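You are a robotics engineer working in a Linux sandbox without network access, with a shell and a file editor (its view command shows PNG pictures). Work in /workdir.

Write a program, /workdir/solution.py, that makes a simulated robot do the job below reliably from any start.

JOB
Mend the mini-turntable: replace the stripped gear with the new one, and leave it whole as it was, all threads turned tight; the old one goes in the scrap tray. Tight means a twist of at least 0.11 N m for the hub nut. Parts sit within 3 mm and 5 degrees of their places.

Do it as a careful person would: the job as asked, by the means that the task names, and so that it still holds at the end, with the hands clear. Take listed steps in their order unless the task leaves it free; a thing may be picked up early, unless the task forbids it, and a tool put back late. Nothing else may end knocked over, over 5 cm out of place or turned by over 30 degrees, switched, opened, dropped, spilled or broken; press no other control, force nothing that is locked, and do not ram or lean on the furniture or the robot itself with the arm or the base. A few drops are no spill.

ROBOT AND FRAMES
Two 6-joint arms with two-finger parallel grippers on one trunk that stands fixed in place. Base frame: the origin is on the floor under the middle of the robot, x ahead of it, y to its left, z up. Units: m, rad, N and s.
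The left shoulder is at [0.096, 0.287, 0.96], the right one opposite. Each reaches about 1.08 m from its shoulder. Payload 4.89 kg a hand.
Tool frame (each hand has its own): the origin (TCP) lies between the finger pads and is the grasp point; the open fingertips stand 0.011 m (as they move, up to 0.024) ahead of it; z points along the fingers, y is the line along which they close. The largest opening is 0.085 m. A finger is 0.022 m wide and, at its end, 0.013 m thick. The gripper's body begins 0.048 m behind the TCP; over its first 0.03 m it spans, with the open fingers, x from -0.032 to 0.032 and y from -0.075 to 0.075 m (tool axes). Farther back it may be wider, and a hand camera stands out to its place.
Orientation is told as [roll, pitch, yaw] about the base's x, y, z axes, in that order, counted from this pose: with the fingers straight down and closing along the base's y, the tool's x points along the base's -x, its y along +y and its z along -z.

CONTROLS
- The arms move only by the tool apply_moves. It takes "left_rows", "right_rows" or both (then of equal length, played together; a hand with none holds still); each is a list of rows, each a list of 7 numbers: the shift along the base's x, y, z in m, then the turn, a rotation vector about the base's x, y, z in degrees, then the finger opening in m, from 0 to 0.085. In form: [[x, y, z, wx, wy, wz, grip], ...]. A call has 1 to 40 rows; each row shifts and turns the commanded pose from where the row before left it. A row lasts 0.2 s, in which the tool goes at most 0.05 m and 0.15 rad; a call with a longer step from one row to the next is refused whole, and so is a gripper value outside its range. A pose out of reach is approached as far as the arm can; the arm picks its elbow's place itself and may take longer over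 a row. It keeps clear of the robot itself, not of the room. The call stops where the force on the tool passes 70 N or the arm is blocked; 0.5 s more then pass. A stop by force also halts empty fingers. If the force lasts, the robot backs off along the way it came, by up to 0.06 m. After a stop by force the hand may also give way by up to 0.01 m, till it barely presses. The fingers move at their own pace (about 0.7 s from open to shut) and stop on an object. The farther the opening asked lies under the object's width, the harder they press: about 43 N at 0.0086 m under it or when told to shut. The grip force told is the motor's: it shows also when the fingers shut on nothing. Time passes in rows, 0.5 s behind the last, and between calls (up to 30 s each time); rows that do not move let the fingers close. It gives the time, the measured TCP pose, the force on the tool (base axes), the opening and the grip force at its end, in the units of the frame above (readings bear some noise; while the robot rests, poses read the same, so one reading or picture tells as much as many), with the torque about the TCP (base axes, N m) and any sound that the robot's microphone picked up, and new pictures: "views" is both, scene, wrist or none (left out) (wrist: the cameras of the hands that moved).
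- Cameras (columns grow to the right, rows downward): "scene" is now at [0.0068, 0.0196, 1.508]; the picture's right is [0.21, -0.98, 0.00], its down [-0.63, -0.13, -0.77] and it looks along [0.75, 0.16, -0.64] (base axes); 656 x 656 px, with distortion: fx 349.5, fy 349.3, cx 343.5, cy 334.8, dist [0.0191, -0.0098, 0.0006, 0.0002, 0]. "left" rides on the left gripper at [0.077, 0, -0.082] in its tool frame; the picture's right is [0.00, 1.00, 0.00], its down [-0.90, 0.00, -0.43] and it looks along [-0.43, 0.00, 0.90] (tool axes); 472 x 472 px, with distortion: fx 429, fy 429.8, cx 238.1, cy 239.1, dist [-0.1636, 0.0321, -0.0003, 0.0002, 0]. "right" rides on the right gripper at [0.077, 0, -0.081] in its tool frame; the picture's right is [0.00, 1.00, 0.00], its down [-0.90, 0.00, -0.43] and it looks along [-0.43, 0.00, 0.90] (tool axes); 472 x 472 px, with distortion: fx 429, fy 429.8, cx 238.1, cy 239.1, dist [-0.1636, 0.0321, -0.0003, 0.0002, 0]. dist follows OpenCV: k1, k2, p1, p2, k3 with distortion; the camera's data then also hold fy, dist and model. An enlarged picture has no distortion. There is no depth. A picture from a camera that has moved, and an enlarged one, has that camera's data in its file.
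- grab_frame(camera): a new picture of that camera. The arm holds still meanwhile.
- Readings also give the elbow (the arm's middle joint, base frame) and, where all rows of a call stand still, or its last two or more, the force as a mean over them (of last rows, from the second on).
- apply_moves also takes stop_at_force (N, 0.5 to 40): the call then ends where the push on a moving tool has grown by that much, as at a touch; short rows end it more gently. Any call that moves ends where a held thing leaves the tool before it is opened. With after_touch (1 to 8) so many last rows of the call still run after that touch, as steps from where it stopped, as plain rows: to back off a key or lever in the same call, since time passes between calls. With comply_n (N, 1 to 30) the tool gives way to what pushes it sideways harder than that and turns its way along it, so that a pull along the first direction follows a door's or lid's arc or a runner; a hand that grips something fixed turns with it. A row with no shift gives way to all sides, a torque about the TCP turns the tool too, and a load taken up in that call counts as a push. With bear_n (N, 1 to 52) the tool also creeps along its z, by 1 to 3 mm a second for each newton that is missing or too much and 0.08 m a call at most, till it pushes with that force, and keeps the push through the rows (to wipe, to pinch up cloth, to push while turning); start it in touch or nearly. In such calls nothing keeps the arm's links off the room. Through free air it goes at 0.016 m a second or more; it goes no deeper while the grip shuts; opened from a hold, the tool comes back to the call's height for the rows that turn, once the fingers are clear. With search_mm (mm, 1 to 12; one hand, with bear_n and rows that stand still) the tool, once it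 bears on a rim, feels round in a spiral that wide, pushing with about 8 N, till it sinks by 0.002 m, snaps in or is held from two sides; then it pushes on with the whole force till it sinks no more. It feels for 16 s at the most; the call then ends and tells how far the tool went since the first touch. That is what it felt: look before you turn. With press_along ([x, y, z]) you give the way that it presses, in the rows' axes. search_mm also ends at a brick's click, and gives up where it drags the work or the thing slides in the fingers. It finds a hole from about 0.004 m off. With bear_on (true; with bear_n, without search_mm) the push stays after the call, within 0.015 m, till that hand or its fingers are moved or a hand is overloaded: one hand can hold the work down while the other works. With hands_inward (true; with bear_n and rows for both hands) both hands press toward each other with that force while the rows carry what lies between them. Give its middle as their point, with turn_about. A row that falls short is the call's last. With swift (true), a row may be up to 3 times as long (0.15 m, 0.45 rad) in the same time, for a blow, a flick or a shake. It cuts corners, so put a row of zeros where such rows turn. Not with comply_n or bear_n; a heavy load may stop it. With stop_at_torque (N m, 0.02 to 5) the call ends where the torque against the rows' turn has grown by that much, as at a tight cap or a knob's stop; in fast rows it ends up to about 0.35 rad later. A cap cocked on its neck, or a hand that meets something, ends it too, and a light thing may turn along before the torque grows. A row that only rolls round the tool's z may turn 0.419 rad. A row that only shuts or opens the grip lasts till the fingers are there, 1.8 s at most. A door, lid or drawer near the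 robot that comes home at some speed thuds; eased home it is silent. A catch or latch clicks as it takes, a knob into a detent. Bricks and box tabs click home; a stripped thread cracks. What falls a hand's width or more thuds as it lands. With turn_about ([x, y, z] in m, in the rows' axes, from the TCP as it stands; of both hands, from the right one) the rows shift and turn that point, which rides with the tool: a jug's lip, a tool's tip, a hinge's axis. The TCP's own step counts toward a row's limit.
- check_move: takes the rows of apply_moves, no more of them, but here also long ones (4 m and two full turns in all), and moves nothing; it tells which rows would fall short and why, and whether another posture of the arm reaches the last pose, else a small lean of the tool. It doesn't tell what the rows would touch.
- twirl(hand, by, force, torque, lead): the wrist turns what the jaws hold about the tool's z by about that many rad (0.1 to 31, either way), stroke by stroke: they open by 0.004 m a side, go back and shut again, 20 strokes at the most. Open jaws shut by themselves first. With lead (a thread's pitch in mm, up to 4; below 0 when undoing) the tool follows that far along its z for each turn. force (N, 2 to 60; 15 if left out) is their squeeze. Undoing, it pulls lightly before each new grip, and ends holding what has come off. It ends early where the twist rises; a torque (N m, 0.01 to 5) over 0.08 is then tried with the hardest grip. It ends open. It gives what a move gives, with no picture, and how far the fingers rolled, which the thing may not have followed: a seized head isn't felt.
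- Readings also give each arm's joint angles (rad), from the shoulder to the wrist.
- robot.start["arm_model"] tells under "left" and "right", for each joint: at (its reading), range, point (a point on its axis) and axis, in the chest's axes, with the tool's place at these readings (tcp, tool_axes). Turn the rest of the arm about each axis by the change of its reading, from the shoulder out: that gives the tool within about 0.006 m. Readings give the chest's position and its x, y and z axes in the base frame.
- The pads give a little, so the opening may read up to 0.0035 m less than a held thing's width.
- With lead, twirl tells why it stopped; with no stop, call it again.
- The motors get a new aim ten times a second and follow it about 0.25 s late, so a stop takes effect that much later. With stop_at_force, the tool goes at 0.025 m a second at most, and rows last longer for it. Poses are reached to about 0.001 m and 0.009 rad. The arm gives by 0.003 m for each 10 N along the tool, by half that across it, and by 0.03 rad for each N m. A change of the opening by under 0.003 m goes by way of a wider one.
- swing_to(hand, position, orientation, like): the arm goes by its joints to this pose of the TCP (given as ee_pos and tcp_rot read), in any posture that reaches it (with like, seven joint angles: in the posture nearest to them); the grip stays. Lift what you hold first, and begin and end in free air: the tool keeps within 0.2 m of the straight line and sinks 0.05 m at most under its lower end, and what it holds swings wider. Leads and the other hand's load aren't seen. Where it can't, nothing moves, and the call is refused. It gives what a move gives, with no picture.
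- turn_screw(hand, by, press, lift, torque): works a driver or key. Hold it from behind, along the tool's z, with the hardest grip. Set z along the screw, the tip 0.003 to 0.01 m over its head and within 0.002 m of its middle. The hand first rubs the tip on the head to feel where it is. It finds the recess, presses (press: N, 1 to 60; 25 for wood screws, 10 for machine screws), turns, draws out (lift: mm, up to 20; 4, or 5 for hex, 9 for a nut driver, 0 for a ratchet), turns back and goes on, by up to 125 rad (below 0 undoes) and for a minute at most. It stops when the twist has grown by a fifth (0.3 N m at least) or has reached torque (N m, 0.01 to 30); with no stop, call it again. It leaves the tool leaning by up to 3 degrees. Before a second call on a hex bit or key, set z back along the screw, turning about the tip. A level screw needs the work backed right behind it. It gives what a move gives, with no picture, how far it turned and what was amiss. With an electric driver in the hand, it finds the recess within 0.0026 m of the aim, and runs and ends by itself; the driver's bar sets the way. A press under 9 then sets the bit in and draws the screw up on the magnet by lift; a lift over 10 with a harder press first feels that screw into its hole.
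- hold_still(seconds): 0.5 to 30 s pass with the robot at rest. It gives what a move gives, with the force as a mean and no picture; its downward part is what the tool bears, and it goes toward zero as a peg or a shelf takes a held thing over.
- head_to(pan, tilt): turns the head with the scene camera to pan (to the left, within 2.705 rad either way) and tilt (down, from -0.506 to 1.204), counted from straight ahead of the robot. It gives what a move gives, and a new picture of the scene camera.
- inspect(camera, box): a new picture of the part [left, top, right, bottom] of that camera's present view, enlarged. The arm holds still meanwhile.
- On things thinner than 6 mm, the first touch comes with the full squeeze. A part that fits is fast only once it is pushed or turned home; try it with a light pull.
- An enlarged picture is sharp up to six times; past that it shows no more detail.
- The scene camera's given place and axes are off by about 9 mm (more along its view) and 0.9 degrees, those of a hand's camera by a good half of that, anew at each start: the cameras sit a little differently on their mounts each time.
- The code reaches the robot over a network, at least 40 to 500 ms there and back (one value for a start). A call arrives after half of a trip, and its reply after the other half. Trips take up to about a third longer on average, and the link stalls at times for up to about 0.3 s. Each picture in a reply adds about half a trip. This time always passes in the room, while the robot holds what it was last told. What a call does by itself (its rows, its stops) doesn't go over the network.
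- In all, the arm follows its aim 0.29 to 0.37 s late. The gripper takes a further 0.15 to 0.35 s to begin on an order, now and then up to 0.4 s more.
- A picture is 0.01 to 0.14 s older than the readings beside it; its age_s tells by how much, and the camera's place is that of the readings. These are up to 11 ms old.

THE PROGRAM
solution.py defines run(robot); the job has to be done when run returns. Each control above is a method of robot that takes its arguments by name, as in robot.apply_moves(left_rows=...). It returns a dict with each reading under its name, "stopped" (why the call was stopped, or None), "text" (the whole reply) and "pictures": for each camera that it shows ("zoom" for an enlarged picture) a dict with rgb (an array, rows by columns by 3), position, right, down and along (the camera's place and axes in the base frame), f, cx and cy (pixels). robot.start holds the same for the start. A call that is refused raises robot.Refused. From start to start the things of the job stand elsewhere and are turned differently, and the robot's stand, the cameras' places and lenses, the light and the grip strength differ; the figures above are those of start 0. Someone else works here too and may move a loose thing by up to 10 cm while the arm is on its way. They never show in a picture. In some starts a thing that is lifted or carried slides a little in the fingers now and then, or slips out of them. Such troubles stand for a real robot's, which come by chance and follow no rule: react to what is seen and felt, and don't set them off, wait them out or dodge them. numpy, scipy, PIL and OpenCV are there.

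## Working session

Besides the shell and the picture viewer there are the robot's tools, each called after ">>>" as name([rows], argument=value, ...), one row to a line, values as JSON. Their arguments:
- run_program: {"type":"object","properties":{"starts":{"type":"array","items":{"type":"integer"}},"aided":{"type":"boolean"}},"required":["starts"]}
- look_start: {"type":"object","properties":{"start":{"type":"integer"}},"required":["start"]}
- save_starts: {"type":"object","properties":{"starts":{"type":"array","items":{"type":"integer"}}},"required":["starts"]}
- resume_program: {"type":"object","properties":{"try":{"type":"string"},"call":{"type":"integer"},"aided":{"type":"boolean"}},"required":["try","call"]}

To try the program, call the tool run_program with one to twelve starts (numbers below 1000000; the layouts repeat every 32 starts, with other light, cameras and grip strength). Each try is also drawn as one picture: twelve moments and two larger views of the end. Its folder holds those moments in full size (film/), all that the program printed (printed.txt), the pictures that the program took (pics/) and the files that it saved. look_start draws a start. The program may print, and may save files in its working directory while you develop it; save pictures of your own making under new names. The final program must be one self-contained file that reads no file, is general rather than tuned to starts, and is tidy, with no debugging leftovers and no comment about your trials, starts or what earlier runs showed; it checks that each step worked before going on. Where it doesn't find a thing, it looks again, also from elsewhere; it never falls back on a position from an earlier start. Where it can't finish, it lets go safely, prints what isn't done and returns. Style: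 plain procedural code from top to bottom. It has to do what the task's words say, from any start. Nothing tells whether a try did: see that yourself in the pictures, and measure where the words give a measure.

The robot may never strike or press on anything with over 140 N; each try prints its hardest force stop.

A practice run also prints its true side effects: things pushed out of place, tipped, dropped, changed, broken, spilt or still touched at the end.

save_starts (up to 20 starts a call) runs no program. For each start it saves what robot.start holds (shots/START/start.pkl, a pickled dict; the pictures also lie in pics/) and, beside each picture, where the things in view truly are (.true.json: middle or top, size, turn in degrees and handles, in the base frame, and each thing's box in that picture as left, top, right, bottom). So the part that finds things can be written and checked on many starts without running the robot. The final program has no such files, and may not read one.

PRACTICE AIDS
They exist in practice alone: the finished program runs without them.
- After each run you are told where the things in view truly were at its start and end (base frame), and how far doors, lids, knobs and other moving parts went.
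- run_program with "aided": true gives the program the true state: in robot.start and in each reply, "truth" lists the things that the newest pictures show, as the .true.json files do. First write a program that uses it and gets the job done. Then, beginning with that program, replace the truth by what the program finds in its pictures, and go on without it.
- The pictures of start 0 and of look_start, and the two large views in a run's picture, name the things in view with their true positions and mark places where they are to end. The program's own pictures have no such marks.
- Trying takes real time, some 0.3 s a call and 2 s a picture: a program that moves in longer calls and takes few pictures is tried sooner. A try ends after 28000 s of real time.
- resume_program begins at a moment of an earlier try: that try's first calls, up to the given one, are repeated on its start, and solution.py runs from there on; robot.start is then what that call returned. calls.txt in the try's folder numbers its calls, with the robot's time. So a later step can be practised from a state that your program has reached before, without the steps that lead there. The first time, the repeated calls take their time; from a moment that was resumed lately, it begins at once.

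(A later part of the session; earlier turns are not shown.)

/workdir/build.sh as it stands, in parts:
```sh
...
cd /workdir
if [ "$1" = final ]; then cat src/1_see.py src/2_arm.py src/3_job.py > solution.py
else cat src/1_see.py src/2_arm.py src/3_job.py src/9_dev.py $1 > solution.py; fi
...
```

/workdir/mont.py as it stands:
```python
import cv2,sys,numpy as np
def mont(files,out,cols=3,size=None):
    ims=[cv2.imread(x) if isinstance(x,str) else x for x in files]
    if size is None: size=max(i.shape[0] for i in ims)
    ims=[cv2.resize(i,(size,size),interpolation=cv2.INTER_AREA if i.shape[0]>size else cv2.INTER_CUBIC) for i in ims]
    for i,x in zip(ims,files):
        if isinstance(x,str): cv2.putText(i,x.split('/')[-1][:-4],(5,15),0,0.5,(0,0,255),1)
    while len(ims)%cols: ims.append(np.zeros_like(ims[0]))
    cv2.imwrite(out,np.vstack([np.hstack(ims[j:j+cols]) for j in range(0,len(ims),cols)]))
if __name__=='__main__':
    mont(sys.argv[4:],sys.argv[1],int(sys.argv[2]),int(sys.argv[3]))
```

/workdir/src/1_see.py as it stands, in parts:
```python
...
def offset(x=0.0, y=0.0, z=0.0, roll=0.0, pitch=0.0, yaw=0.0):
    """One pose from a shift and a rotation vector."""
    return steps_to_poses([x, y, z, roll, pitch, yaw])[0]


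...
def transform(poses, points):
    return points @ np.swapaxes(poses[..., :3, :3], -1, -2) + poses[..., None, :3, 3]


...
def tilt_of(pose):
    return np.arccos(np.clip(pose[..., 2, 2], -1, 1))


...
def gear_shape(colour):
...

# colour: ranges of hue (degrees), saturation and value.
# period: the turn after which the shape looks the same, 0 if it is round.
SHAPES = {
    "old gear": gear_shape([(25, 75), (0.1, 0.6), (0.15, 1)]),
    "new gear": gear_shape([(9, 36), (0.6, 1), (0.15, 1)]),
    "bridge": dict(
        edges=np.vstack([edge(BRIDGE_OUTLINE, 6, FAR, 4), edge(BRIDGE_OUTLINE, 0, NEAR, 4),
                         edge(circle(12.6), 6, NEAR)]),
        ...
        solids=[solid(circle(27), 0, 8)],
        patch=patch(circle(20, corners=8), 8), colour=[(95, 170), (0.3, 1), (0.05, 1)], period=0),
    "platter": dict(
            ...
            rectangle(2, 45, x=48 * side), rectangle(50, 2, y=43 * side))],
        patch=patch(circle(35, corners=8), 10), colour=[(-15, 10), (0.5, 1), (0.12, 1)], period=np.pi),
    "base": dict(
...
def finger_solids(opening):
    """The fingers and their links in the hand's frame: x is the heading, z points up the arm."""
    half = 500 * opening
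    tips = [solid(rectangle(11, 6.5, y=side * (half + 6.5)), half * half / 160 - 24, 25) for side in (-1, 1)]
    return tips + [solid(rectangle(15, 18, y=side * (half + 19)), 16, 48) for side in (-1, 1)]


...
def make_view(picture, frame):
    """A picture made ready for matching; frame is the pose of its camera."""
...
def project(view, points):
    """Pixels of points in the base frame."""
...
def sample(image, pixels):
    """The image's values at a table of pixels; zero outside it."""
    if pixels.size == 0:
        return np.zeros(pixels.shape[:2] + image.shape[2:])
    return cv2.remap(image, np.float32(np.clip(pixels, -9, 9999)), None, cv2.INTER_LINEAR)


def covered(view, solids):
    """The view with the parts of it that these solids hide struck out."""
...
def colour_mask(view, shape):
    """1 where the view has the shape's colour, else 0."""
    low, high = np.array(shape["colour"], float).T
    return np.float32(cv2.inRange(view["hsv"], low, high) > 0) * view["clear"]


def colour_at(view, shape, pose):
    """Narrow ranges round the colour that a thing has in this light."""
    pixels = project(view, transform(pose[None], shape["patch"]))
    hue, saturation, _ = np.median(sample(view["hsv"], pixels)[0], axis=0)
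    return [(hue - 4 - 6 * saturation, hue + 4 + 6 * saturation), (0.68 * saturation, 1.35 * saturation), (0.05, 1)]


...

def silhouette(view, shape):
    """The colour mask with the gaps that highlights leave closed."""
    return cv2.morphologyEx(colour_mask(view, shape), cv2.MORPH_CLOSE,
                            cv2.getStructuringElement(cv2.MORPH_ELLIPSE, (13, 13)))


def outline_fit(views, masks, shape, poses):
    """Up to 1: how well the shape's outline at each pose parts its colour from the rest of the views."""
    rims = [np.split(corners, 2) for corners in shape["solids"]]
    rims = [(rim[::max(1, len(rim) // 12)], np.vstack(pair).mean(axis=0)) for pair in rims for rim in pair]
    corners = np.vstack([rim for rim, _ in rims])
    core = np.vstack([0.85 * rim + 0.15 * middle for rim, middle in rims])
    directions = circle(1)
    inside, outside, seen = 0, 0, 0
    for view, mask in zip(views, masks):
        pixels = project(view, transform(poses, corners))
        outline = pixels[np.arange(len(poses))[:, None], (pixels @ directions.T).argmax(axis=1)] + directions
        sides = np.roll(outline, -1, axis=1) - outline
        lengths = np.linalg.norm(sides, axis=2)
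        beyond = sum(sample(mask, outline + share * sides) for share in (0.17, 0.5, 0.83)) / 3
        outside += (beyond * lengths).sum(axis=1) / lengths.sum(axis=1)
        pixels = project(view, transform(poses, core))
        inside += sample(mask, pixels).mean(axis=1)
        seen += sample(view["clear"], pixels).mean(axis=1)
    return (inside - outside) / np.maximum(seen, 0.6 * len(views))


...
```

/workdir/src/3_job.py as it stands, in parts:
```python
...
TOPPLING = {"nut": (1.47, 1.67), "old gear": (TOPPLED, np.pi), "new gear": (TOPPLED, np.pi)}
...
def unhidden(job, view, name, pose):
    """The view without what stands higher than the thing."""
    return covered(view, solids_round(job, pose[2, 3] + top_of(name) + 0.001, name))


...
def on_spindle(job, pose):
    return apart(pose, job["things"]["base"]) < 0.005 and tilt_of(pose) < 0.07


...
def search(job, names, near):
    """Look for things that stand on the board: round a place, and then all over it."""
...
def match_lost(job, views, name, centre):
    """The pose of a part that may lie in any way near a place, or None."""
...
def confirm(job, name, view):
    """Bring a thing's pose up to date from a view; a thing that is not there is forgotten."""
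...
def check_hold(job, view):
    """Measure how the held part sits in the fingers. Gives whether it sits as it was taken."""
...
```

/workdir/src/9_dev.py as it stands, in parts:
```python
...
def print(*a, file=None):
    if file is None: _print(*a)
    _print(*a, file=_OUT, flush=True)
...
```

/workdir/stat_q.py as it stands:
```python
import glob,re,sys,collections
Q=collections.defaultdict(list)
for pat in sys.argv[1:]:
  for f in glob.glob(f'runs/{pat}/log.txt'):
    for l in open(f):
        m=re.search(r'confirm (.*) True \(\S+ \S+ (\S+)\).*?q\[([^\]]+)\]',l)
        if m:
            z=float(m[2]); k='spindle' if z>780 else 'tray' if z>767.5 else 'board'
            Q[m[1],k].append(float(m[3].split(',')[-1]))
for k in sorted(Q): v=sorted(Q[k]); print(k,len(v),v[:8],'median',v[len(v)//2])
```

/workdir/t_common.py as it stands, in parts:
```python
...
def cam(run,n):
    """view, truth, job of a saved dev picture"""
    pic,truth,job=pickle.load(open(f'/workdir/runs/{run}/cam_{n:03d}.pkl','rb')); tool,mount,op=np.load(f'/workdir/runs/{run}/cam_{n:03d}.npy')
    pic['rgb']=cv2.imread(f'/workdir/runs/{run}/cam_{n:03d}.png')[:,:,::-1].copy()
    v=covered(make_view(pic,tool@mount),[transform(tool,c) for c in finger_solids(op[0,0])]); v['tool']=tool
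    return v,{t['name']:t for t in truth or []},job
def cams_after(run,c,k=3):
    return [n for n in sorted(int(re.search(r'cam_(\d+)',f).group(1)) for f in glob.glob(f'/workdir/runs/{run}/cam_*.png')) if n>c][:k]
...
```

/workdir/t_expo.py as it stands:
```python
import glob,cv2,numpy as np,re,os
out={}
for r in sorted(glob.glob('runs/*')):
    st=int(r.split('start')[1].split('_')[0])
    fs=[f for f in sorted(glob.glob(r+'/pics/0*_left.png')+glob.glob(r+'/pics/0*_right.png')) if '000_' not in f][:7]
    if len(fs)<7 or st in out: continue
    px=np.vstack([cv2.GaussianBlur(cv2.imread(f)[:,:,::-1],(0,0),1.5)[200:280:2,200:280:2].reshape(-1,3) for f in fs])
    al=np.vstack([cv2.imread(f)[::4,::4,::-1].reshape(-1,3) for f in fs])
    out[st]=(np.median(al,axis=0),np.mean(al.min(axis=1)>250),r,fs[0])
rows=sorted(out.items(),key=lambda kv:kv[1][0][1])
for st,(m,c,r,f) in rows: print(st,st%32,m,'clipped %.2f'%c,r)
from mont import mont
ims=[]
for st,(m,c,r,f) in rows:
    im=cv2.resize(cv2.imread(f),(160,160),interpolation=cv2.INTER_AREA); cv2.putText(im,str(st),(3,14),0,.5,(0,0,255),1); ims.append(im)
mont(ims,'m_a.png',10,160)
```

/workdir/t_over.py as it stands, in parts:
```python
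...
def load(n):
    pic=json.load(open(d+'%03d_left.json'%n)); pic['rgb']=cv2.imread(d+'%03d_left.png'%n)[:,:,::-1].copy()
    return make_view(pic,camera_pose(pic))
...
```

View /workdir/m_a.png

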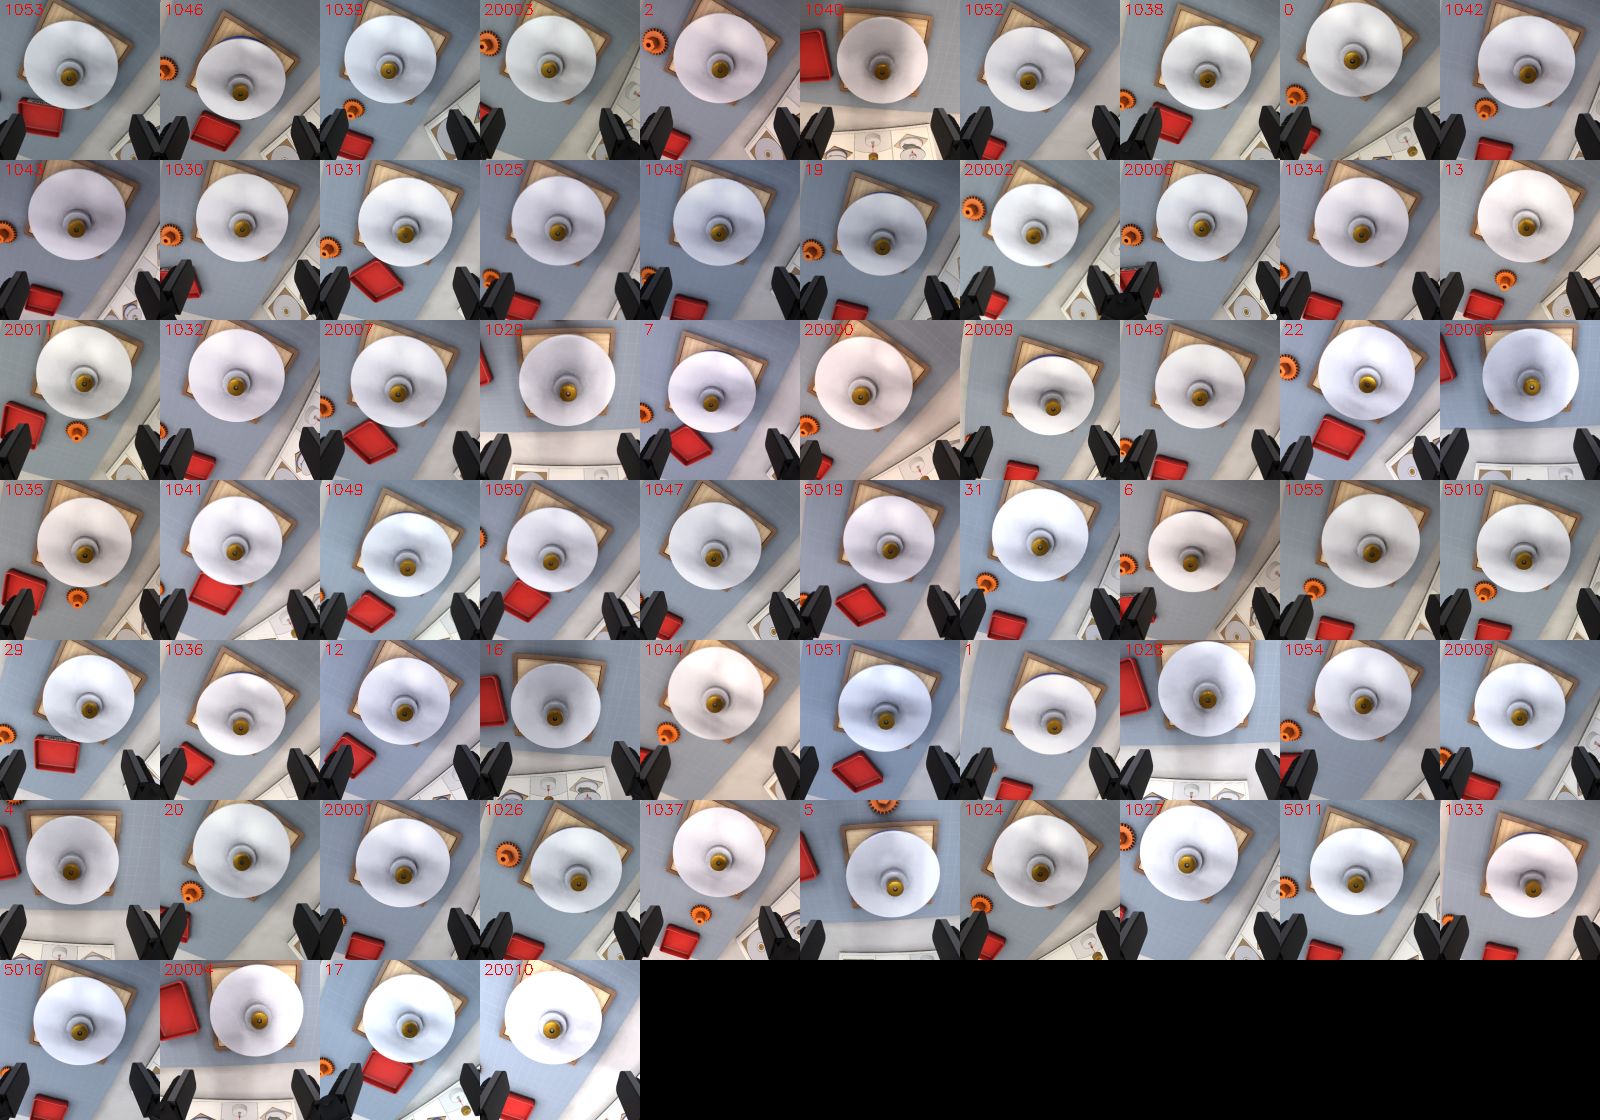

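```bash
cd /workdir && python3 t_expo.py > /tmp/e.txt; tail -6 /tmp/e.txt; cat > t_stress.py <<'E'
from t_common import *
import copy, collections
CONDS={'same':(1,1,1),'x0.65':(.65,.65,.65),'x1.3':(1.3,1.3,1.3),'x1.55':(1.55,1.55,1.55),'blue':(.92,1,1.1),'pink':(1.1,1,.96),'green':(.94,1.04,.94),'blue1.4':(1.3,1.4,1.52),'warm1.4':(1.52,1.4,1.3)}
def camx(run,n,g):
    pic,truth,job=pickle.load(open(f'/workdir/runs/{run}/cam_{n:03d}.pkl','rb')); tool,mount,op=np.load(f'/workdir/runs/{run}/cam_{n:03d}.npy')
    pic['rgb']=np.uint8(np.clip(cv2.imread(f'/workdir/runs/{run}/cam_{n:03d}.png')[:,:,::-1]*np.array(g),0,255))
    v=covered(make_view(pic,tool@mount),[transform(tool,c) for c in finger_solids(op[0,0])])
    h=job['hand']; job['readings']={h+'_ee_pos':tool[:3,3],h+'_tcp_rot':Rotation.from_matrix(tool[:3,:3]).as_euler('xyz'),h+'_grip_width':op[0,0]}
    return v,job
if __name__=='__main__':
  _q=quality; _cs=colour_share; L={}
  def colour_share(*a):
    r=_cs(*a); L['share']=r[0]; return r
  def quality(v,s,p):
    r=_q(v,s,p); L['q']=r; return r
  R=collections.defaultdict(list)
  for pat in sys.argv[1:]:
    for f in sorted(glob.glob(f'runs/{pat}/log.txt')):
      run=f.split('/')[1]
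      for l in open(f):
        m=re.match(r'\[(\d+) \d+s\]\s+confirm (.*) True',l); h=re.match(r'\[(\d+) \d+s\]\s+hold True',l)
        if not(m or h): continue
        n=int((m or h)[1]); ref=None
        if not os.path.exists(f'runs/{run}/cam_{n:03d}.pkl'): continue
        for c,g in CONDS.items():
            v,job=camx(run,n,g)
            if m:
                name=m[2]; e=job['things'][name]; key=(name,'spindle' if on_spindle(job,e) else 'loose')
                try: confirm(job,name,v); p=job['things'][name]
                except RuntimeError: p=None
            else:
                key=(job['held'],'held'); p=job['hold'] if check_hold(job,v) else None; p=None if p is None else job['hold']
            if c=='same': ref=p
            d=np.inf if p is None or ref is None else np.linalg.norm(p[:3,3]-ref[:3,3])*1000
            R[key,c].append((d,L['share'],L['q']))
            if d>1: print('  ',run,n,key,c,'miss %.1f share %.2f q %.2f'%(d,L['share'],L['q']),file=sys.stderr)
  print(' '*24,*['%9s'%c for c in CONDS])
  for key in sorted({k for k,_ in R}):
    print('%-20s %3d'%(' '.join(key),len(R[key,'same'])),*['%9s'%('%d+%d'%(sum(np.isinf(d) for d,_,_ in R[key,c]),sum(1<d<np.inf for d,_,_ in R[key,c]))) for c in CONDS])
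E
time (python3 t_stress.py '032_*' 2>/tmp/s1.err > /tmp/s1.txt & python3 t_stress.py '033_*' 2>/tmp/s2.err > /tmp/s2.txt; wait); cat /tmp/s1.txt /tmp/s2.txt; tail -3 /tmp/s1.err
```

```text
5011 19 [143. 149. 158.] clipped 0.02 runs/028_start5011
1033 9 [152. 150. 156.] clipped 0.02 runs/026_start1033
5016 24 [142. 151. 167.] clipped 0.03 runs/028_start5016
20004 4 [160. 159. 165.] clipped 0.06 runs/034_start20004
17 17 [151. 160. 176.] clipped 0.07 runs/033_start17
20010 10 [184. 193. 212.] clipped 0.20 runs/034_start20010
    R[key,c].append((d,L['share'],L['q']))
                       ~^^^^^^^^^
KeyError: 'share'
real	0m1.599s
user	0m2.379s
sys	0m0.327s
```

```bash
cd /workdir && sed -i "s/_cs=colour_share; L={}/_cs=colour_share; L={'share':0,'q':0}/" t_stress.py && cat /tmp/s1.err | head -20; time (python3 t_stress.py '032_*' 2>/tmp/s1.err > /tmp/s1.txt & python3 t_stress.py '033_*' 2>/tmp/s2.err > /tmp/s2.txt; wait); cat /tmp/s1.txt /tmp/s2.txt; tail -3 /tmp/s1.err
```

```text
Traceback (most recent call last):
  File "/workdir/t_stress.py", line 35, in <module>
    R[key,c].append((d,L['share'],L['q']))
                       ~^^^^^^^^^
KeyError: 'share'
Still running in the background as job /tmp/bash_jobs.1000/82d550ceee06 (pid 4953).
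```

```bash
cd /workdir; ls /tmp/bash_jobs.1000/82d550ceee06; ps aux | grep t_stress | head; cat /tmp/s1.txt /tmp/s2.txt; wc -l /tmp/s1.err /tmp/s2.err; tail -5 /tmp/s1.err
```

```text
pid
rc
stderr
stdout
waiter
agent     4990  0.0  0.0   4320  2640 ?        S    21:56   0:00 grep t_stress
                              same     x0.65      x1.3     x1.55      blue      pink     green   blue1.4   warm1.4
bridge held            8       0+0       0+0       0+0       0+0       0+0       0+0       0+0       0+0       0+0
bridge loose          16       0+0       0+0       0+0       0+0       0+0       0+0       0+0       0+0       0+0
bridge spindle        16       0+0       0+0       0+0       0+0       0+0       0+0       0+0       0+0       0+0
new gear held          8       0+0       0+0       0+0       0+0       0+0       0+0       0+0       0+0       0+0
new gear loose        12       0+0       0+0       0+0       0+0       0+0       0+0       0+0       0+0       0+0
new gear spindle       8       0+0       0+0       0+0       0+0       0+0       0+0       0+0       0+0       0+0
nut held               8       0+0       0+0       0+0       0+0       0+0       0+0       0+0       0+0       0+0
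nut loose             17       0+0       0+0       0+0       0+0       0+0       0+0       0+0       0+0       0+0
nut spindle           32       0+0       0+0       0+0       0+0       0+0       0+0       0+0       0+0       0+0
old gear loose        29       0+0       0+0       3+0       6+0      16+0       1+0       5+0      11+0       3+0
old gear spindle       8       0+0       0+0       0+0       0+0       3+0       0+0       1+0       3+0       0+0
platter held           8       0+0       0+0       0+0       0+0       0+0       0+0       0+0       0+0       0+0
platter loose         16       0+0       0+0       0+0       0+0       0+0       0+0       0+0       0+0       0+0
platter spindle       16       0+0       0+0       0+0       0+0       0+0       0+0       0+0       0+0       0+0
ring held              8       0+0       0+0       0+0       0+0       0+0       0+0       0+0       0+0       0+0
ring loose            16       0+0       0+0       0+0       0+0       0+0       0+0       0+0       0+0       0+0
ring spindle          16       0+0       0+0       0+0       0+0       0+0       0+0       0+0       0+0       0+0
tray loose            16       0+0       0+1       0+1       2+2       2+1       0+0       1+1       2+1       1+2
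                              same     x0.65      x1.3     x1.55      blue      pink     green   blue1.4   warm1.4
bridge held            8       0+0       0+0       0+0       0+0       0+0       0+0       0+0       0+0       0+0
bridge loose          16       0+0       0+0       0+0       0+0       0+0       0+0       0+0       0+0       0+0
bridge spindle        16       0+0       0+0       0+0       0+0       0+0       0+0       0+0       0+0       0+0
new gear held          8       0+0       0+0       0+0       0+0       0+0       0+0       0+0       0+0       0+0
new gear loose        10       0+0       0+0       0+0       0+0       0+0       0+0       0+0       0+0       0+0
new gear spindle       8       0+0       0+0       0+0       0+0       0+0       0+0       0+0       0+0       0+0
nut held               8       0+0       0+0       0+0       0+0       0+0       0+0       0+0       0+0       0+0
nut loose             16       0+0       0+0       0+0       0+0       0+0       0+0       0+0       0+0       0+0
nut spindle           32       0+0       0+0       0+0       0+0       0+0       0+0       0+0       0+0       0+0
old gear loose        26       0+0       0+0       2+0       6+0      13+0       1+0       3+0      11+0       2+0
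old gear spindle       8       0+0       0+0       0+0       0+0       5+0       0+0       1+0       3+0       0+0
platter held           8       0+0       0+0       0+0       0+0       0+0       0+0       0+0       0+0       0+0
platter loose         17       0+0       0+0       0+0       0+0       0+0       0+0       0+0       0+0       0+0
platter spindle       24       0+0       0+0       0+0       0+0       0+0       0+0       0+0       0+0       0+0
ring held              8       0+0       0+0       0+0       0+0       0+0       0+0       0+0       0+0       0+0
ring loose            16       0+0       0+0       0+0       0+0       0+0       0+0       0+0       0+0       0+0
ring spindle          16       0+0       0+0       0+0       0+0       0+0       0+0       0+0       0+0       0+0
tray loose            16       0+0       0+0       0+0       0+0       0+0       0+0       0+0       0+0       0+0
  69 /tmp/s1.err
  47 /tmp/s2.err
 116 total
   032_start6 208 ('tray', 'loose') x1.55 miss 2.0 share 0.00 q 0.00
   032_start6 208 ('tray', 'loose') blue miss 2.3 share 0.00 q 0.00
   032_start6 208 ('tray', 'loose') green miss 2.3 share 0.00 q 0.00
   032_start6 208 ('tray', 'loose') blue1.4 miss 2.3 share 0.00 q 0.00
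   032_start6 208 ('tray', 'loose') warm1.4 miss 2.0 share 0.00 q 0.00
```

```bash
cd /workdir && grep tray /tmp/s1.err; grep -h "confirm tray" runs/032_*/log.txt runs/033_*/log.txt | sed 's/.*q\[/q[/; s/ TRUE.*//' | tr '\n' ' '; python3 stat_q.py '02*' '03*'; cat > t_sat.py <<'E'
from t_common import *
rows={}
for f in sorted(glob.glob('runs/*/log.txt')):
    run=f.split('/')[1]; st=run.split('start')[1]
    m=re.search(r'\[(\d+) \d+s\]\s+confirm old gear True',open(f).read())
    if not m or not os.path.exists(f'runs/{run}/cam_{int(m[1]):03d}.pkl'): continue
    try: v,_,job=cam(run,int(m[1]))
    except Exception as e: continue
    pose=job['things']['old gear']
    rows[st]=np.median(sample(v['hsv'],project(v,transform(pose[None],SHAPES['old gear']['patch'])))[0],axis=0)
for st,h in sorted(rows.items(),key=lambda kv:kv[1][1]): print(st,h.round(2),end='; ')
E
python3 t_sat.py
```

```text
   032_start19 153 ('tray', 'loose') x1.55 miss inf share 0.00 q 0.00
   032_start19 153 ('tray', 'loose') blue miss inf share 0.00 q 0.00
   032_start19 153 ('tray', 'loose') blue1.4 miss inf share 0.00 q 0.00
   032_start5 107 ('tray', 'loose') x1.55 miss 2.6 share 0.00 q 0.00
   032_start5 107 ('tray', 'loose') warm1.4 miss 2.6 share 0.00 q 0.00
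   032_start6 102 ('tray', 'loose') x0.65 miss 2.3 share 0.00 q 0.00
   032_start6 102 ('tray', 'loose') x1.55 miss inf share 0.00 q 0.00
   032_start6 102 ('tray', 'loose') blue miss inf share 0.00 q 0.00
   032_start6 102 ('tray', 'loose') green miss inf share 0.00 q 0.00
   032_start6 102 ('tray', 'loose') blue1.4 miss inf share 0.00 q 0.00
   032_start6 102 ('tray', 'loose') warm1.4 miss inf share 0.00 q 0.00
   032_start6 208 ('tray', 'loose') x1.3 miss 2.3 share 0.00 q 0.00
   032_start6 208 ('tray', 'loose') x1.55 miss 2.0 share 0.00 q 0.00
   032_start6 208 ('tray', 'loose') blue miss 2.3 share 0.00 q 0.00
   032_start6 208 ('tray', 'loose') green miss 2.3 share 0.00 q 0.00
   032_start6 208 ('tray', 'loose') blue1.4 miss 2.3 share 0.00 q 0.00
   032_start6 208 ('tray', 'loose') warm1.4 miss 2.0 share 0.00 q 0.00
q[0.91]  q[0.92]  q[0.93]  q[0.87]  q[0.91]  q[0.93]  q[0.86]  q[0.89]  q[0.86]  q[0.91]  q[0.91]  q[0.91]  q[0.87]  q[0.84]  q[0.85]  q[0.88]  q[0.89]  q[0.92]  q[0.93]  q[0.88]  q[0.86]  q[0.86]  q[0.88]  q[0.94]  q[0.86]  q[0.87]  q[0.86]  q[0.87]  q[0.93]  q[0.88]  q[0.86]  q[0.92]  ('bridge', 'board') 125 [0.55, 0.55, 0.65, 0.67, 0.69, 0.69, 0.71, 0.72] median 0.77
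('bridge', 'spindle') 110 [0.8, 0.85, 0.86, 0.86, 0.86, 0.86, 0.86, 0.86] median 0.9
('bridge', 'tray') 7 [0.59, 0.64, 0.73, 0.75, 0.75, 0.75, 0.79] median 0.75
('new gear', 'board') 173 [0.53, 0.53, 0.55, 0.56, 0.58, 0.58, 0.58, 0.58] median 0.65
('new gear', 'spindle') 53 [0.45, 0.48, 0.5, 0.5, 0.5, 0.5, 0.5, 0.51] median 0.58
('new gear', 'tray') 1 [0.66] median 0.66
('nut', 'board') 147 [0.37, 0.37, 0.41, 0.42, 0.46, 0.81, 0.84, 0.84] median 0.89
('nut', 'spindle') 206 [0.72, 0.76, 0.76, 0.81, 0.82, 0.83, 0.83, 0.83] median 0.89
('old gear', 'board') 93 [0.56, 0.58, 0.59, 0.59, 0.59, 0.6, 0.6, 0.6] median 0.62
('old gear', 'spindle') 60 [0.38, 0.39, 0.4, 0.4, 0.4, 0.41, 0.41, 0.41] median 0.48
('old gear', 'tray') 86 [0.61, 0.62, 0.63, 0.63, 0.63, 0.63, 0.64, 0.64] median 0.66
('platter', 'board') 123 [0.88, 0.9, 0.9, 0.9, 0.9, 0.9, 0.9, 0.9] median 0.93
('platter', 'spindle') 124 [0.8, 0.82, 0.82, 0.82, 0.82, 0.83, 0.83, 0.83] median 0.9
('platter', 'tray') 1 [0.93] median 0.93
('ring', 'board') 111 [0.82, 0.84, 0.85, 0.85, 0.85, 0.85, 0.85, 0.85] median 0.87
('ring', 'spindle') 111 [0.74, 0.77, 0.78, 0.78, 0.78, 0.78, 0.79, 0.79] median 0.82
('tray', 'board') 76 [0.8, 0.83, 0.84, 0.84, 0.84, 0.84, 0.85, 0.85] median 0.89
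23 [47.15  0.14  0.58]; 17 [57.29  0.16  0.61]; 1048 [44.74  0.16  0.57]; 12 [41.8   0.18  0.61]; 5016 [48.28  0.18  0.6 ]; 31 [48.    0.19  0.58]; 19 [46.47  0.2   0.51]; 14 [50.49  0.21  0.67]; 22 [41.58  0.22  0.65]; 29 [46.37  0.22  0.61]; 7 [34.56  0.22  0.64]; 3 [50.01  0.23  0.59]; 30 [43.9   0.24  0.6 ]; 5 [45.17  0.24  0.56]; 27 [45.49  0.24  0.56]; 1 [41.72  0.24  0.7 ]; 20 [47.03  0.25  0.56]; 15 [47.35  0.25  0.55]; 8 [39.97  0.26  0.66]; 1043 [36.18  0.26  0.53]; 16 [43.42  0.27  0.52]; 11 [40.91  0.27  0.67]; 21 [38.98  0.27  0.63]; 10 [41.85  0.27  0.62]; 28 [37.46  0.28  0.67]; 4 [42.21  0.28  0.5 ]; 25 [36.69  0.29  0.61]; 2 [34.41  0.29  0.57]; 18 [41.15  0.29  0.6 ]; 24 [40.36  0.3   0.6 ]; 13 [39.73  0.3   0.68]; 1055 [42.53  0.3   0.64]; 0 [43.7   0.32  0.45]; 6 [37.3   0.33  0.67]; 9 [38.61  0.35  0.56]; 
```

```bash
cd /workdir && cat > t_hsv.py <<'E'
from t_stress import *
S=collections.defaultdict(list)
for f in sorted(glob.glob('runs/0[23]*/log.txt')):
    run=f.split('/')[1]
    if run[:3] not in ('025','029','031','032','033'): continue
    for l in open(f):
        m=re.match(r'\[(\d+) \d+s\]\s+confirm (.*) True',l)
        if not m or not os.path.exists(f'runs/{run}/cam_{int(m[1]):03d}.pkl'): continue
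        v,job=camx(run,int(m[1]),(1,1,1)); name=m[2]; pose=job['things'][name]
        v=unhidden(job,v,name,pose)
        pix=project(v,transform(pose[None],SHAPES[name]['patch'])); ok=sample(v['clear'],pix)[0]>.9
        if ok.sum()<2: print('hidden',run,m[1],name); continue
        S[name].append((*np.median(sample(v['hsv'],pix)[0][ok],axis=0),colour_share(v,SHAPES[name],pose[None])[0],ok.sum()))
for k,a in S.items():
    a=np.array(a); print(k,len(a),SHAPES[k]['colour'])
    for i,n in enumerate(('hue','sat','val','share','n')): print('   ',n,np.percentile(a[:,i],[0,2,10,50,90,98,100]).round(2))
E
timeout 500 python3 t_hsv.py
```

```text
nut 201 [(25, 65), (0.25, 1), (0.05, 1)]
    hue [32.31 33.12 35.18 37.26 40.5  44.72 50.16]
    sat [0.54 0.72 0.8  0.85 0.88 0.9  0.91]
    val [0.21 0.24 0.27 0.33 0.47 0.9  1.  ]
    share [0.75 0.75 0.95 1.   1.   1.   1.  ]
    n [8. 8. 8. 8. 8. 8. 8.]
platter 156 [(-180, 180), (0, 0.25), (0.3, 1)]
    hue [-148.52 -144.69 -133.75 -106.35  -20.02   15.16   17.68]
    sat [0.   0.01 0.02 0.06 0.08 0.12 0.15]
    val [0.67 0.71 0.76 0.84 0.96 1.   1.  ]
    share [1. 1. 1. 1. 1. 1. 1.]
    n [7. 8. 8. 8. 8. 8. 8.]
ring 150 [(95, 170), (0.3, 1), (0.05, 1)]
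    hue [122.07 122.95 127.13 131.96 136.84 139.55 141.38]
    sat [0.37 0.48 0.51 0.56 0.59 0.6  0.61]
    val [0.27 0.28 0.3  0.35 0.41 0.45 0.53]
    share [0.62 1.   1.   1.   1.   1.   1.  ]
    n [7. 7. 7. 8. 8. 8. 8.]
bridge 144 [(-180, 180), (0, 0.5), (0, 0.45)]
    hue [-141.73 -140.14 -128.25  -93.52    8.9    21.86   43.22]
    sat [0.02 0.03 0.04 0.07 0.13 0.16 0.17]
    val [0.15 0.15 0.16 0.19 0.25 0.28 0.29]
    share [1. 1. 1. 1. 1. 1. 1.]
    n [8. 8. 8. 8. 8. 8. 8.]
old gear 164 [(25, 75), (0.1, 0.6), (0.15, 1)]
    hue [28.64 30.71 34.85 42.61 48.24 51.32 57.42]
    sat [0.11 0.15 0.18 0.25 0.32 0.36 0.36]
    val [0.4  0.47 0.53 0.65 0.83 0.94 0.99]
    share [0.62 0.88 1.   1.   1.   1.   1.  ]
    n [7. 7. 7. 8. 8. 8. 8.]
tray 68 [(-15, 10), (0.5, 1), (0.12, 1)]
    hue [-4.88 -3.53 -0.3   1.55  3.42  4.71  5.28]
    sat [0.52 0.54 0.57 0.7  0.78 0.8  0.82]
    val [0.37 0.39 0.43 0.52 0.63 0.78 0.83]
    share [0.62 0.75 1.   1.   1.   1.   1.  ]
    n [7. 7. 7. 8. 8. 8. 8.]
new gear 111 [(9, 36), (0.6, 1), (0.15, 1)]
    hue [17.1  17.69 18.51 19.58 20.47 21.03 22.29]
    sat [0.7  0.75 0.77 0.8  0.84 0.85 0.86]
    val [0.48 0.51 0.56 0.66 0.79 0.9  0.92]
    share [0.88 0.95 1.   1.   1.   1.   1.  ]
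    n [7. 7. 7. 8. 8. 8. 8.]
```

```bash
cd /workdir && cat > t_fall3.py <<'E'
from t_stress import *
import t_common
NAMES = {"nut": "hub nut", "platter": "mini-turntable platter", "ring": "slip ring", "bridge": "gear bridge","old gear": "stripped gear", "new gear": "gear"}
def events():
  for f in sorted(glob.glob('runs/0[23]*/log.txt')):
    run=f.split('/')[1]
    if run[:3]<'023': continue
    L=open(f).read().split('\n')
    for i,l in enumerate(L):
        m=re.match(r'\[(\d+) .*FALLEN (nut|old gear|new gear|ring|bridge|platter) ',l)
        if not m: continue
        ns=cams_after(run,int(m[1]))
        fd=next((re.match(r'\[(\d+) .*found .*? (\(.*)',x) for x in L[i:] if re.match(r'\[\d+ \d+s\] found',x)),None)
        if len(ns)==3 and fd and int(fd[1])==ns[-1]: yield run,ns,m[2],fd[2]
if __name__=='__main__':
    for e in events(): print(*e)
E
python3 t_fall3.py | cut -c1-150 | awk '{print}' > /tmp/ev.txt; wc -l /tmp/ev.txt; grep -c "old gear" /tmp/ev.txt; grep -c "new gear" /tmp/ev.txt; grep -c "nut" /tmp/ev.txt; grep "old gear" /tmp/ev.txt
```

```text
177 /tmp/ev.txt
7
100
43
025_start1 [140, 142, 144] old gear (663.1 92.5 765.4) yaw 138.5 tilt 0.0  TRUE [0.663, 0.094] foot 0.765 yaw -161.0 tilt 0
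025_start10 [90, 92, 94] old gear (731.6 60.7 772.2) yaw -158.1 tilt 14.9  TRUE [0.728, 0.057] foot 0.764 yaw -38.0 tilt 15
025_start21 [120, 123, 125] old gear (749.9 -68.8 764.2) yaw -47.3 tilt 0.0  TRUE [0.749, -0.07] foot 0.765 yaw -47.0 tilt 0
025_start23 [119, 121, 123] old gear (771.8 241.1 789.1) yaw 66.2 tilt 0.3  TRUE [0.771, 0.24] foot 0.789 yaw -54.0 tilt 0
025_start27 [132, 134, 136] old gear (753.8 11.2 788.9) yaw -162.5 tilt 0.3  TRUE [0.753, 0.01] foot 0.789 yaw -43.0 tilt 0
025_start9 [191, 193, 196] old gear (650.0 9.9 764.9) yaw 136.8 tilt 0.0  TRUE [0.649, 0.009] foot 0.765 yaw -43.0 tilt 0
032_start19 [133, 135, 137] old gear (746.3 7.7 764.5) yaw -161.1 tilt 0.0  TRUE [0.745, 0.007] foot 0.765 yaw -41.0 tilt 0
```

```bash
cd /workdir && python3 - <<'E'
import re
p='src/1_see.py'; s=open(p).read()
s=s.replace('''# colour: ranges of hue (degrees), saturation and value.
''','''# colour: ranges of hue (degrees), saturation and value; a pale thing takes any hue from the light.
''')
s=s.replace('''gear_shape([(25, 75), (0.1, 0.6), (0.15, 1)])''','''gear_shape([(-180, 180), (0, 0.55), (0.15, 1)])''')
s=s.replace('''gear_shape([(9, 36), (0.6, 1), (0.15, 1)])''','''gear_shape([(9, 42), (0.55, 1), (0.15, 1)])''')
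s=s.replace('''colour=[(95, 170), (0.3, 1), (0.05, 1)]''','''colour=[(95, 170), (0.25, 1), (0.05, 1)]''')
s=s.replace('''colour=[(-15, 10), (0.5, 1), (0.12, 1)]''','''colour=[(-20, 10), (0.35, 1), (0.12, 1)]''')
old=s[s.index('def silhouette'):s.index('def outline_fit')]
new='''def silhouette(view, shape):
    """The colour mask with its highlights: gaps are closed, and small burnt-out spots beside it are added."""
    disc = cv2.getStructuringElement(cv2.MORPH_ELLIPSE, (13, 13))
    mask = colour_mask(view, shape)
    _, spots = cv2.connectedComponents(np.uint8(view["smooth"][..., 0] > 250))
    areas, touching = (np.bincount(spots.ravel(), weights) for weights in (None, cv2.dilate(mask, disc).ravel()))
    highlights = ((areas < 7000) & (touching > 0.1 * areas))[spots] * view["clear"]
    return cv2.morphologyEx(np.maximum(mask, highlights), cv2.MORPH_CLOSE, disc)


'''
s=s.replace(old,new)
open(p,'w').write(s)
E
diff src/1_see.py src_bak5/1_see.py
cat > t_fall4.py <<'E'
import sys,os
SRC=os.environ.get('SRC','src')
import json,time,glob,pickle,re,collections
for _f in ('1_see','2_arm','3_job'): exec(open('/workdir/%s/%s.py'%(SRC,_f)).read())
NAMES = {"nut": "hub nut", "platter": "mini-turntable platter", "ring": "slip ring", "bridge": "gear bridge","old gear": "stripped gear", "new gear": "gear"}
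def camx(run,n,g):
    pic,truth,job=pickle.load(open(f'/workdir/runs/{run}/cam_{n:03d}.pkl','rb')); tool,mount,op=np.load(f'/workdir/runs/{run}/cam_{n:03d}.npy')
    pic['rgb']=np.uint8(np.clip(cv2.imread(f'/workdir/runs/{run}/cam_{n:03d}.png')[:,:,::-1]*np.array(g),0,255))
    return covered(make_view(pic,tool@mount),[transform(tool,c) for c in finger_solids(op[0,0])]),{t['name']:t for t in truth or []},job
def cams_after(run,c,k=3):
    return [n for n in sorted(int(re.search(r'cam_(\d+)',f).group(1)) for f in glob.glob(f'/workdir/runs/{run}/cam_*.png')) if n>c][:k]
want=sys.argv[1]; gain=eval(sys.argv[2]); _mf=match_fallen; L=[]
def match_fallen(*a,**k):
    r=_mf(*a,**k); L.append(round(float(r[1]),2)); return r
_of=outline_fit
for pat in sys.argv[3:]:
  for f in sorted(glob.glob(f'runs/{pat}/log.txt')):
    run=f.split('/')[1]; cnt=0; log=open(f).read()
    for l in log.split('\n'):
        m=re.match(r'\[(\d+) .*FALLEN (nut|old gear|new gear|ring|bridge|platter) ',l)
        if not m or want not in m[2] and want!='all': continue
        cnt+=1
        if cnt>int(os.environ.get('MAX',99)): break
        ns=cams_after(run,int(m[1])); vs=[camx(run,n,gain) for n in ns]
        if len(vs)<3: continue
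        job=vs[0][2]; views=[v[0] for v in vs]; t={}
        for v in vs: t=v[1].get(NAMES[m[2]],t)
        if not t or np.linalg.norm(np.array(t['centre'][:2])-job['lost at'][:2,3])>0.11: cnt-=1; continue
        centre=offset(*job['lost at'][:2,3],job['level']+0.035); L.clear(); t0=time.time()
        job['colours']={}
        c=re.search(r'\[(\d+) \d+s\]\s+confirm %s True'%m[2],log)
        if c and m[2] in TOPPLING:
            v,_,j=camx(run,int(c[1]),gain); job['colours'][m[2]]=colour_at(v,SHAPES[m[2]],j['things'][m[2]])
        elif m[2] in TOPPLING: cnt-=1; continue
        p=match_lost(job,views,m[2],centre)
        if p is None: print(run,m[1],m[2],'NONE',L,t.get('centre'),t.get('tilt'),flush=True); continue
        mid=(p@offset(z=t['size'][2]/2))[:3,3]
        print(run,m[1],m[2],'tilt %.0f true %s'%(np.degrees(tilt_of(p)),t.get('tilt')),'miss',np.round(1000*(mid-t.get('centre',0)),0),L,'%.0fs'%(time.time()-t0),flush=True)
E
export OMP_NUM_THREADS=1 OPENBLAS_NUM_THREADS=1
(SRC=src_bak5 MAX=2 timeout 560 python3 t_fall4.py 'old gear' 1.45 '02*' '03*' > /tmp/f_old.txt 2>&1 & SRC=src MAX=2 timeout 560 python3 t_fall4.py 'old gear' 1.45 '02*' '03*' > /tmp/f_new.txt 2>&1; wait); cat /tmp/f_old.txt; echo; cat /tmp/f_new.txt
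```

```text
117c117
< # colour: ranges of hue (degrees), saturation and value; a pale thing takes any hue from the light.
---
> # colour: ranges of hue (degrees), saturation and value.
120,121c120,121
<     "old gear": gear_shape([(-180, 180), (0, 0.55), (0.15, 1)]),
<     "new gear": gear_shape([(9, 42), (0.55, 1), (0.15, 1)]),
---
>     "old gear": gear_shape([(25, 75), (0.1, 0.6), (0.15, 1)]),
>     "new gear": gear_shape([(9, 36), (0.6, 1), (0.15, 1)]),
131c131
<         patch=patch(circle(20, corners=8), 8), colour=[(95, 170), (0.25, 1), (0.05, 1)], period=0),
---
>         patch=patch(circle(20, corners=8), 8), colour=[(95, 170), (0.3, 1), (0.05, 1)], period=0),
146c146
<         patch=patch(circle(35, corners=8), 10), colour=[(-20, 10), (0.35, 1), (0.12, 1)], period=np.pi),
---
>         patch=patch(circle(35, corners=8), 10), colour=[(-15, 10), (0.5, 1), (0.12, 1)], period=np.pi),
445,451c445,447
<     """The colour mask with its highlights: gaps are closed, and small burnt-out spots beside it are added."""
<     disc = cv2.getStructuringElement(cv2.MORPH_ELLIPSE, (13, 13))
<     mask = colour_mask(view, shape)
<     _, spots = cv2.connectedComponents(np.uint8(view["smooth"][..., 0] > 250))
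<     areas, touching = (np.bincount(spots.ravel(), weights) for weights in (None, cv2.dilate(mask, disc).ravel()))
<     highlights = ((areas < 7000) & (touching > 0.1 * areas))[spots] * view["clear"]
<     return cv2.morphologyEx(np.maximum(mask, highlights), cv2.MORPH_CLOSE, disc)
---
>     """The colour mask with the gaps that highlights leave closed."""
>     return cv2.morphologyEx(colour_mask(view, shape), cv2.MORPH_CLOSE,
>                             cv2.getStructuringElement(cv2.MORPH_ELLIPSE, (13, 13)))
022_start12 105 old gear tilt 0 true 0 miss [ 1.  1. -0.] [0.38] 13s
022_start12 120 old gear NONE [0.0, 0.46] [0.759, 0.228, 0.806] 0
022_start16 94 old gear NONE [0.0, 0.69] [0.606, -0.464, 0.797] 25
022_start16 104 old gear tilt 25 true 25 miss [ 1. -0.  0.] [0.57] 11s
022_start6 104 old gear tilt 175 true 3 miss [  1.  -0. -22.] [0.0, 0.83] 24s
022_start6 120 old gear NONE [0.0, 0.58] [0.795, 0.053, 0.81] 3
022_start9 120 old gear tilt 0 true 0 miss [ 1.  1. -0.] [0.43] 13s
022_start9 131 old gear tilt 173 true 0 miss [  2.  -0. -24.] [0.0, 0.78] 24s
025_start1 137 old gear tilt 166 true 0 miss [  2.  -3. -21.] [0.0, 0.82] 25s
025_start10 87 old gear tilt 160 true 15 miss [  6.   4. -18.] [0.0, 0.82] 25s
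025_start21 116 old gear tilt 170 true 0 miss [ -1.  -1. -24.] [0.0, 0.91] 23s
025_start23 116 old gear NONE [0.0, 0.63] [0.771, 0.24, 0.805] 0
025_start27 129 old gear tilt 0 true 0 miss [ 1.  1. -0.] [0.53] 13s
025_start9 187 old gear tilt 0 true 0 miss [ 1.  1. -0.] [0.61] 12s
032_start19 127 old gear tilt 0 true 0 miss [ 1.  1. -1.] [0.59] 13s

022_start12 105 old gear tilt 0 true 0 miss [ 1.  1. -0.] [0.38] 12s
022_start12 120 old gear NONE [0.0, 0.63] [0.759, 0.228, 0.806] 0
022_start16 94 old gear tilt 151 true 25 miss [  4.  -8. -17.] [0.0, 0.78] 21s
022_start16 104 old gear tilt 25 true 25 miss [ 1. -0.  0.] [0.57] 12s
022_start6 104 old gear tilt 167 true 3 miss [  3.   1. -20.] [0.0, 0.77] 24s
022_start6 120 old gear NONE [0.0, 0.59] [0.795, 0.053, 0.81] 3
022_start9 120 old gear tilt 0 true 0 miss [ 1.  1. -0.] [0.43] 12s
022_start9 131 old gear tilt 173 true 0 miss [  3.  -1. -25.] [0.0, 0.75] 25s
025_start1 137 old gear tilt 175 true 0 miss [  1.  -0. -23.] [0.0, 0.94] 25s
025_start10 87 old gear tilt 160 true 15 miss [  6.   3. -20.] [0.0, 0.83] 25s
025_start21 116 old gear tilt 172 true 0 miss [  2.   1. -23.] [0.0, 0.9] 24s
025_start23 116 old gear NONE [0.0, 0.64] [0.771, 0.24, 0.805] 0
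025_start27 129 old gear tilt 0 true 0 miss [ 1.  1. -1.] [0.53] 12s
025_start9 187 old gear tilt 0 true 0 miss [ 1.  1. -0.] [0.61] 12s
032_start19 127 old gear tilt 0 true 0 miss [ 1.  1. -1.] [0.59] 12s
```

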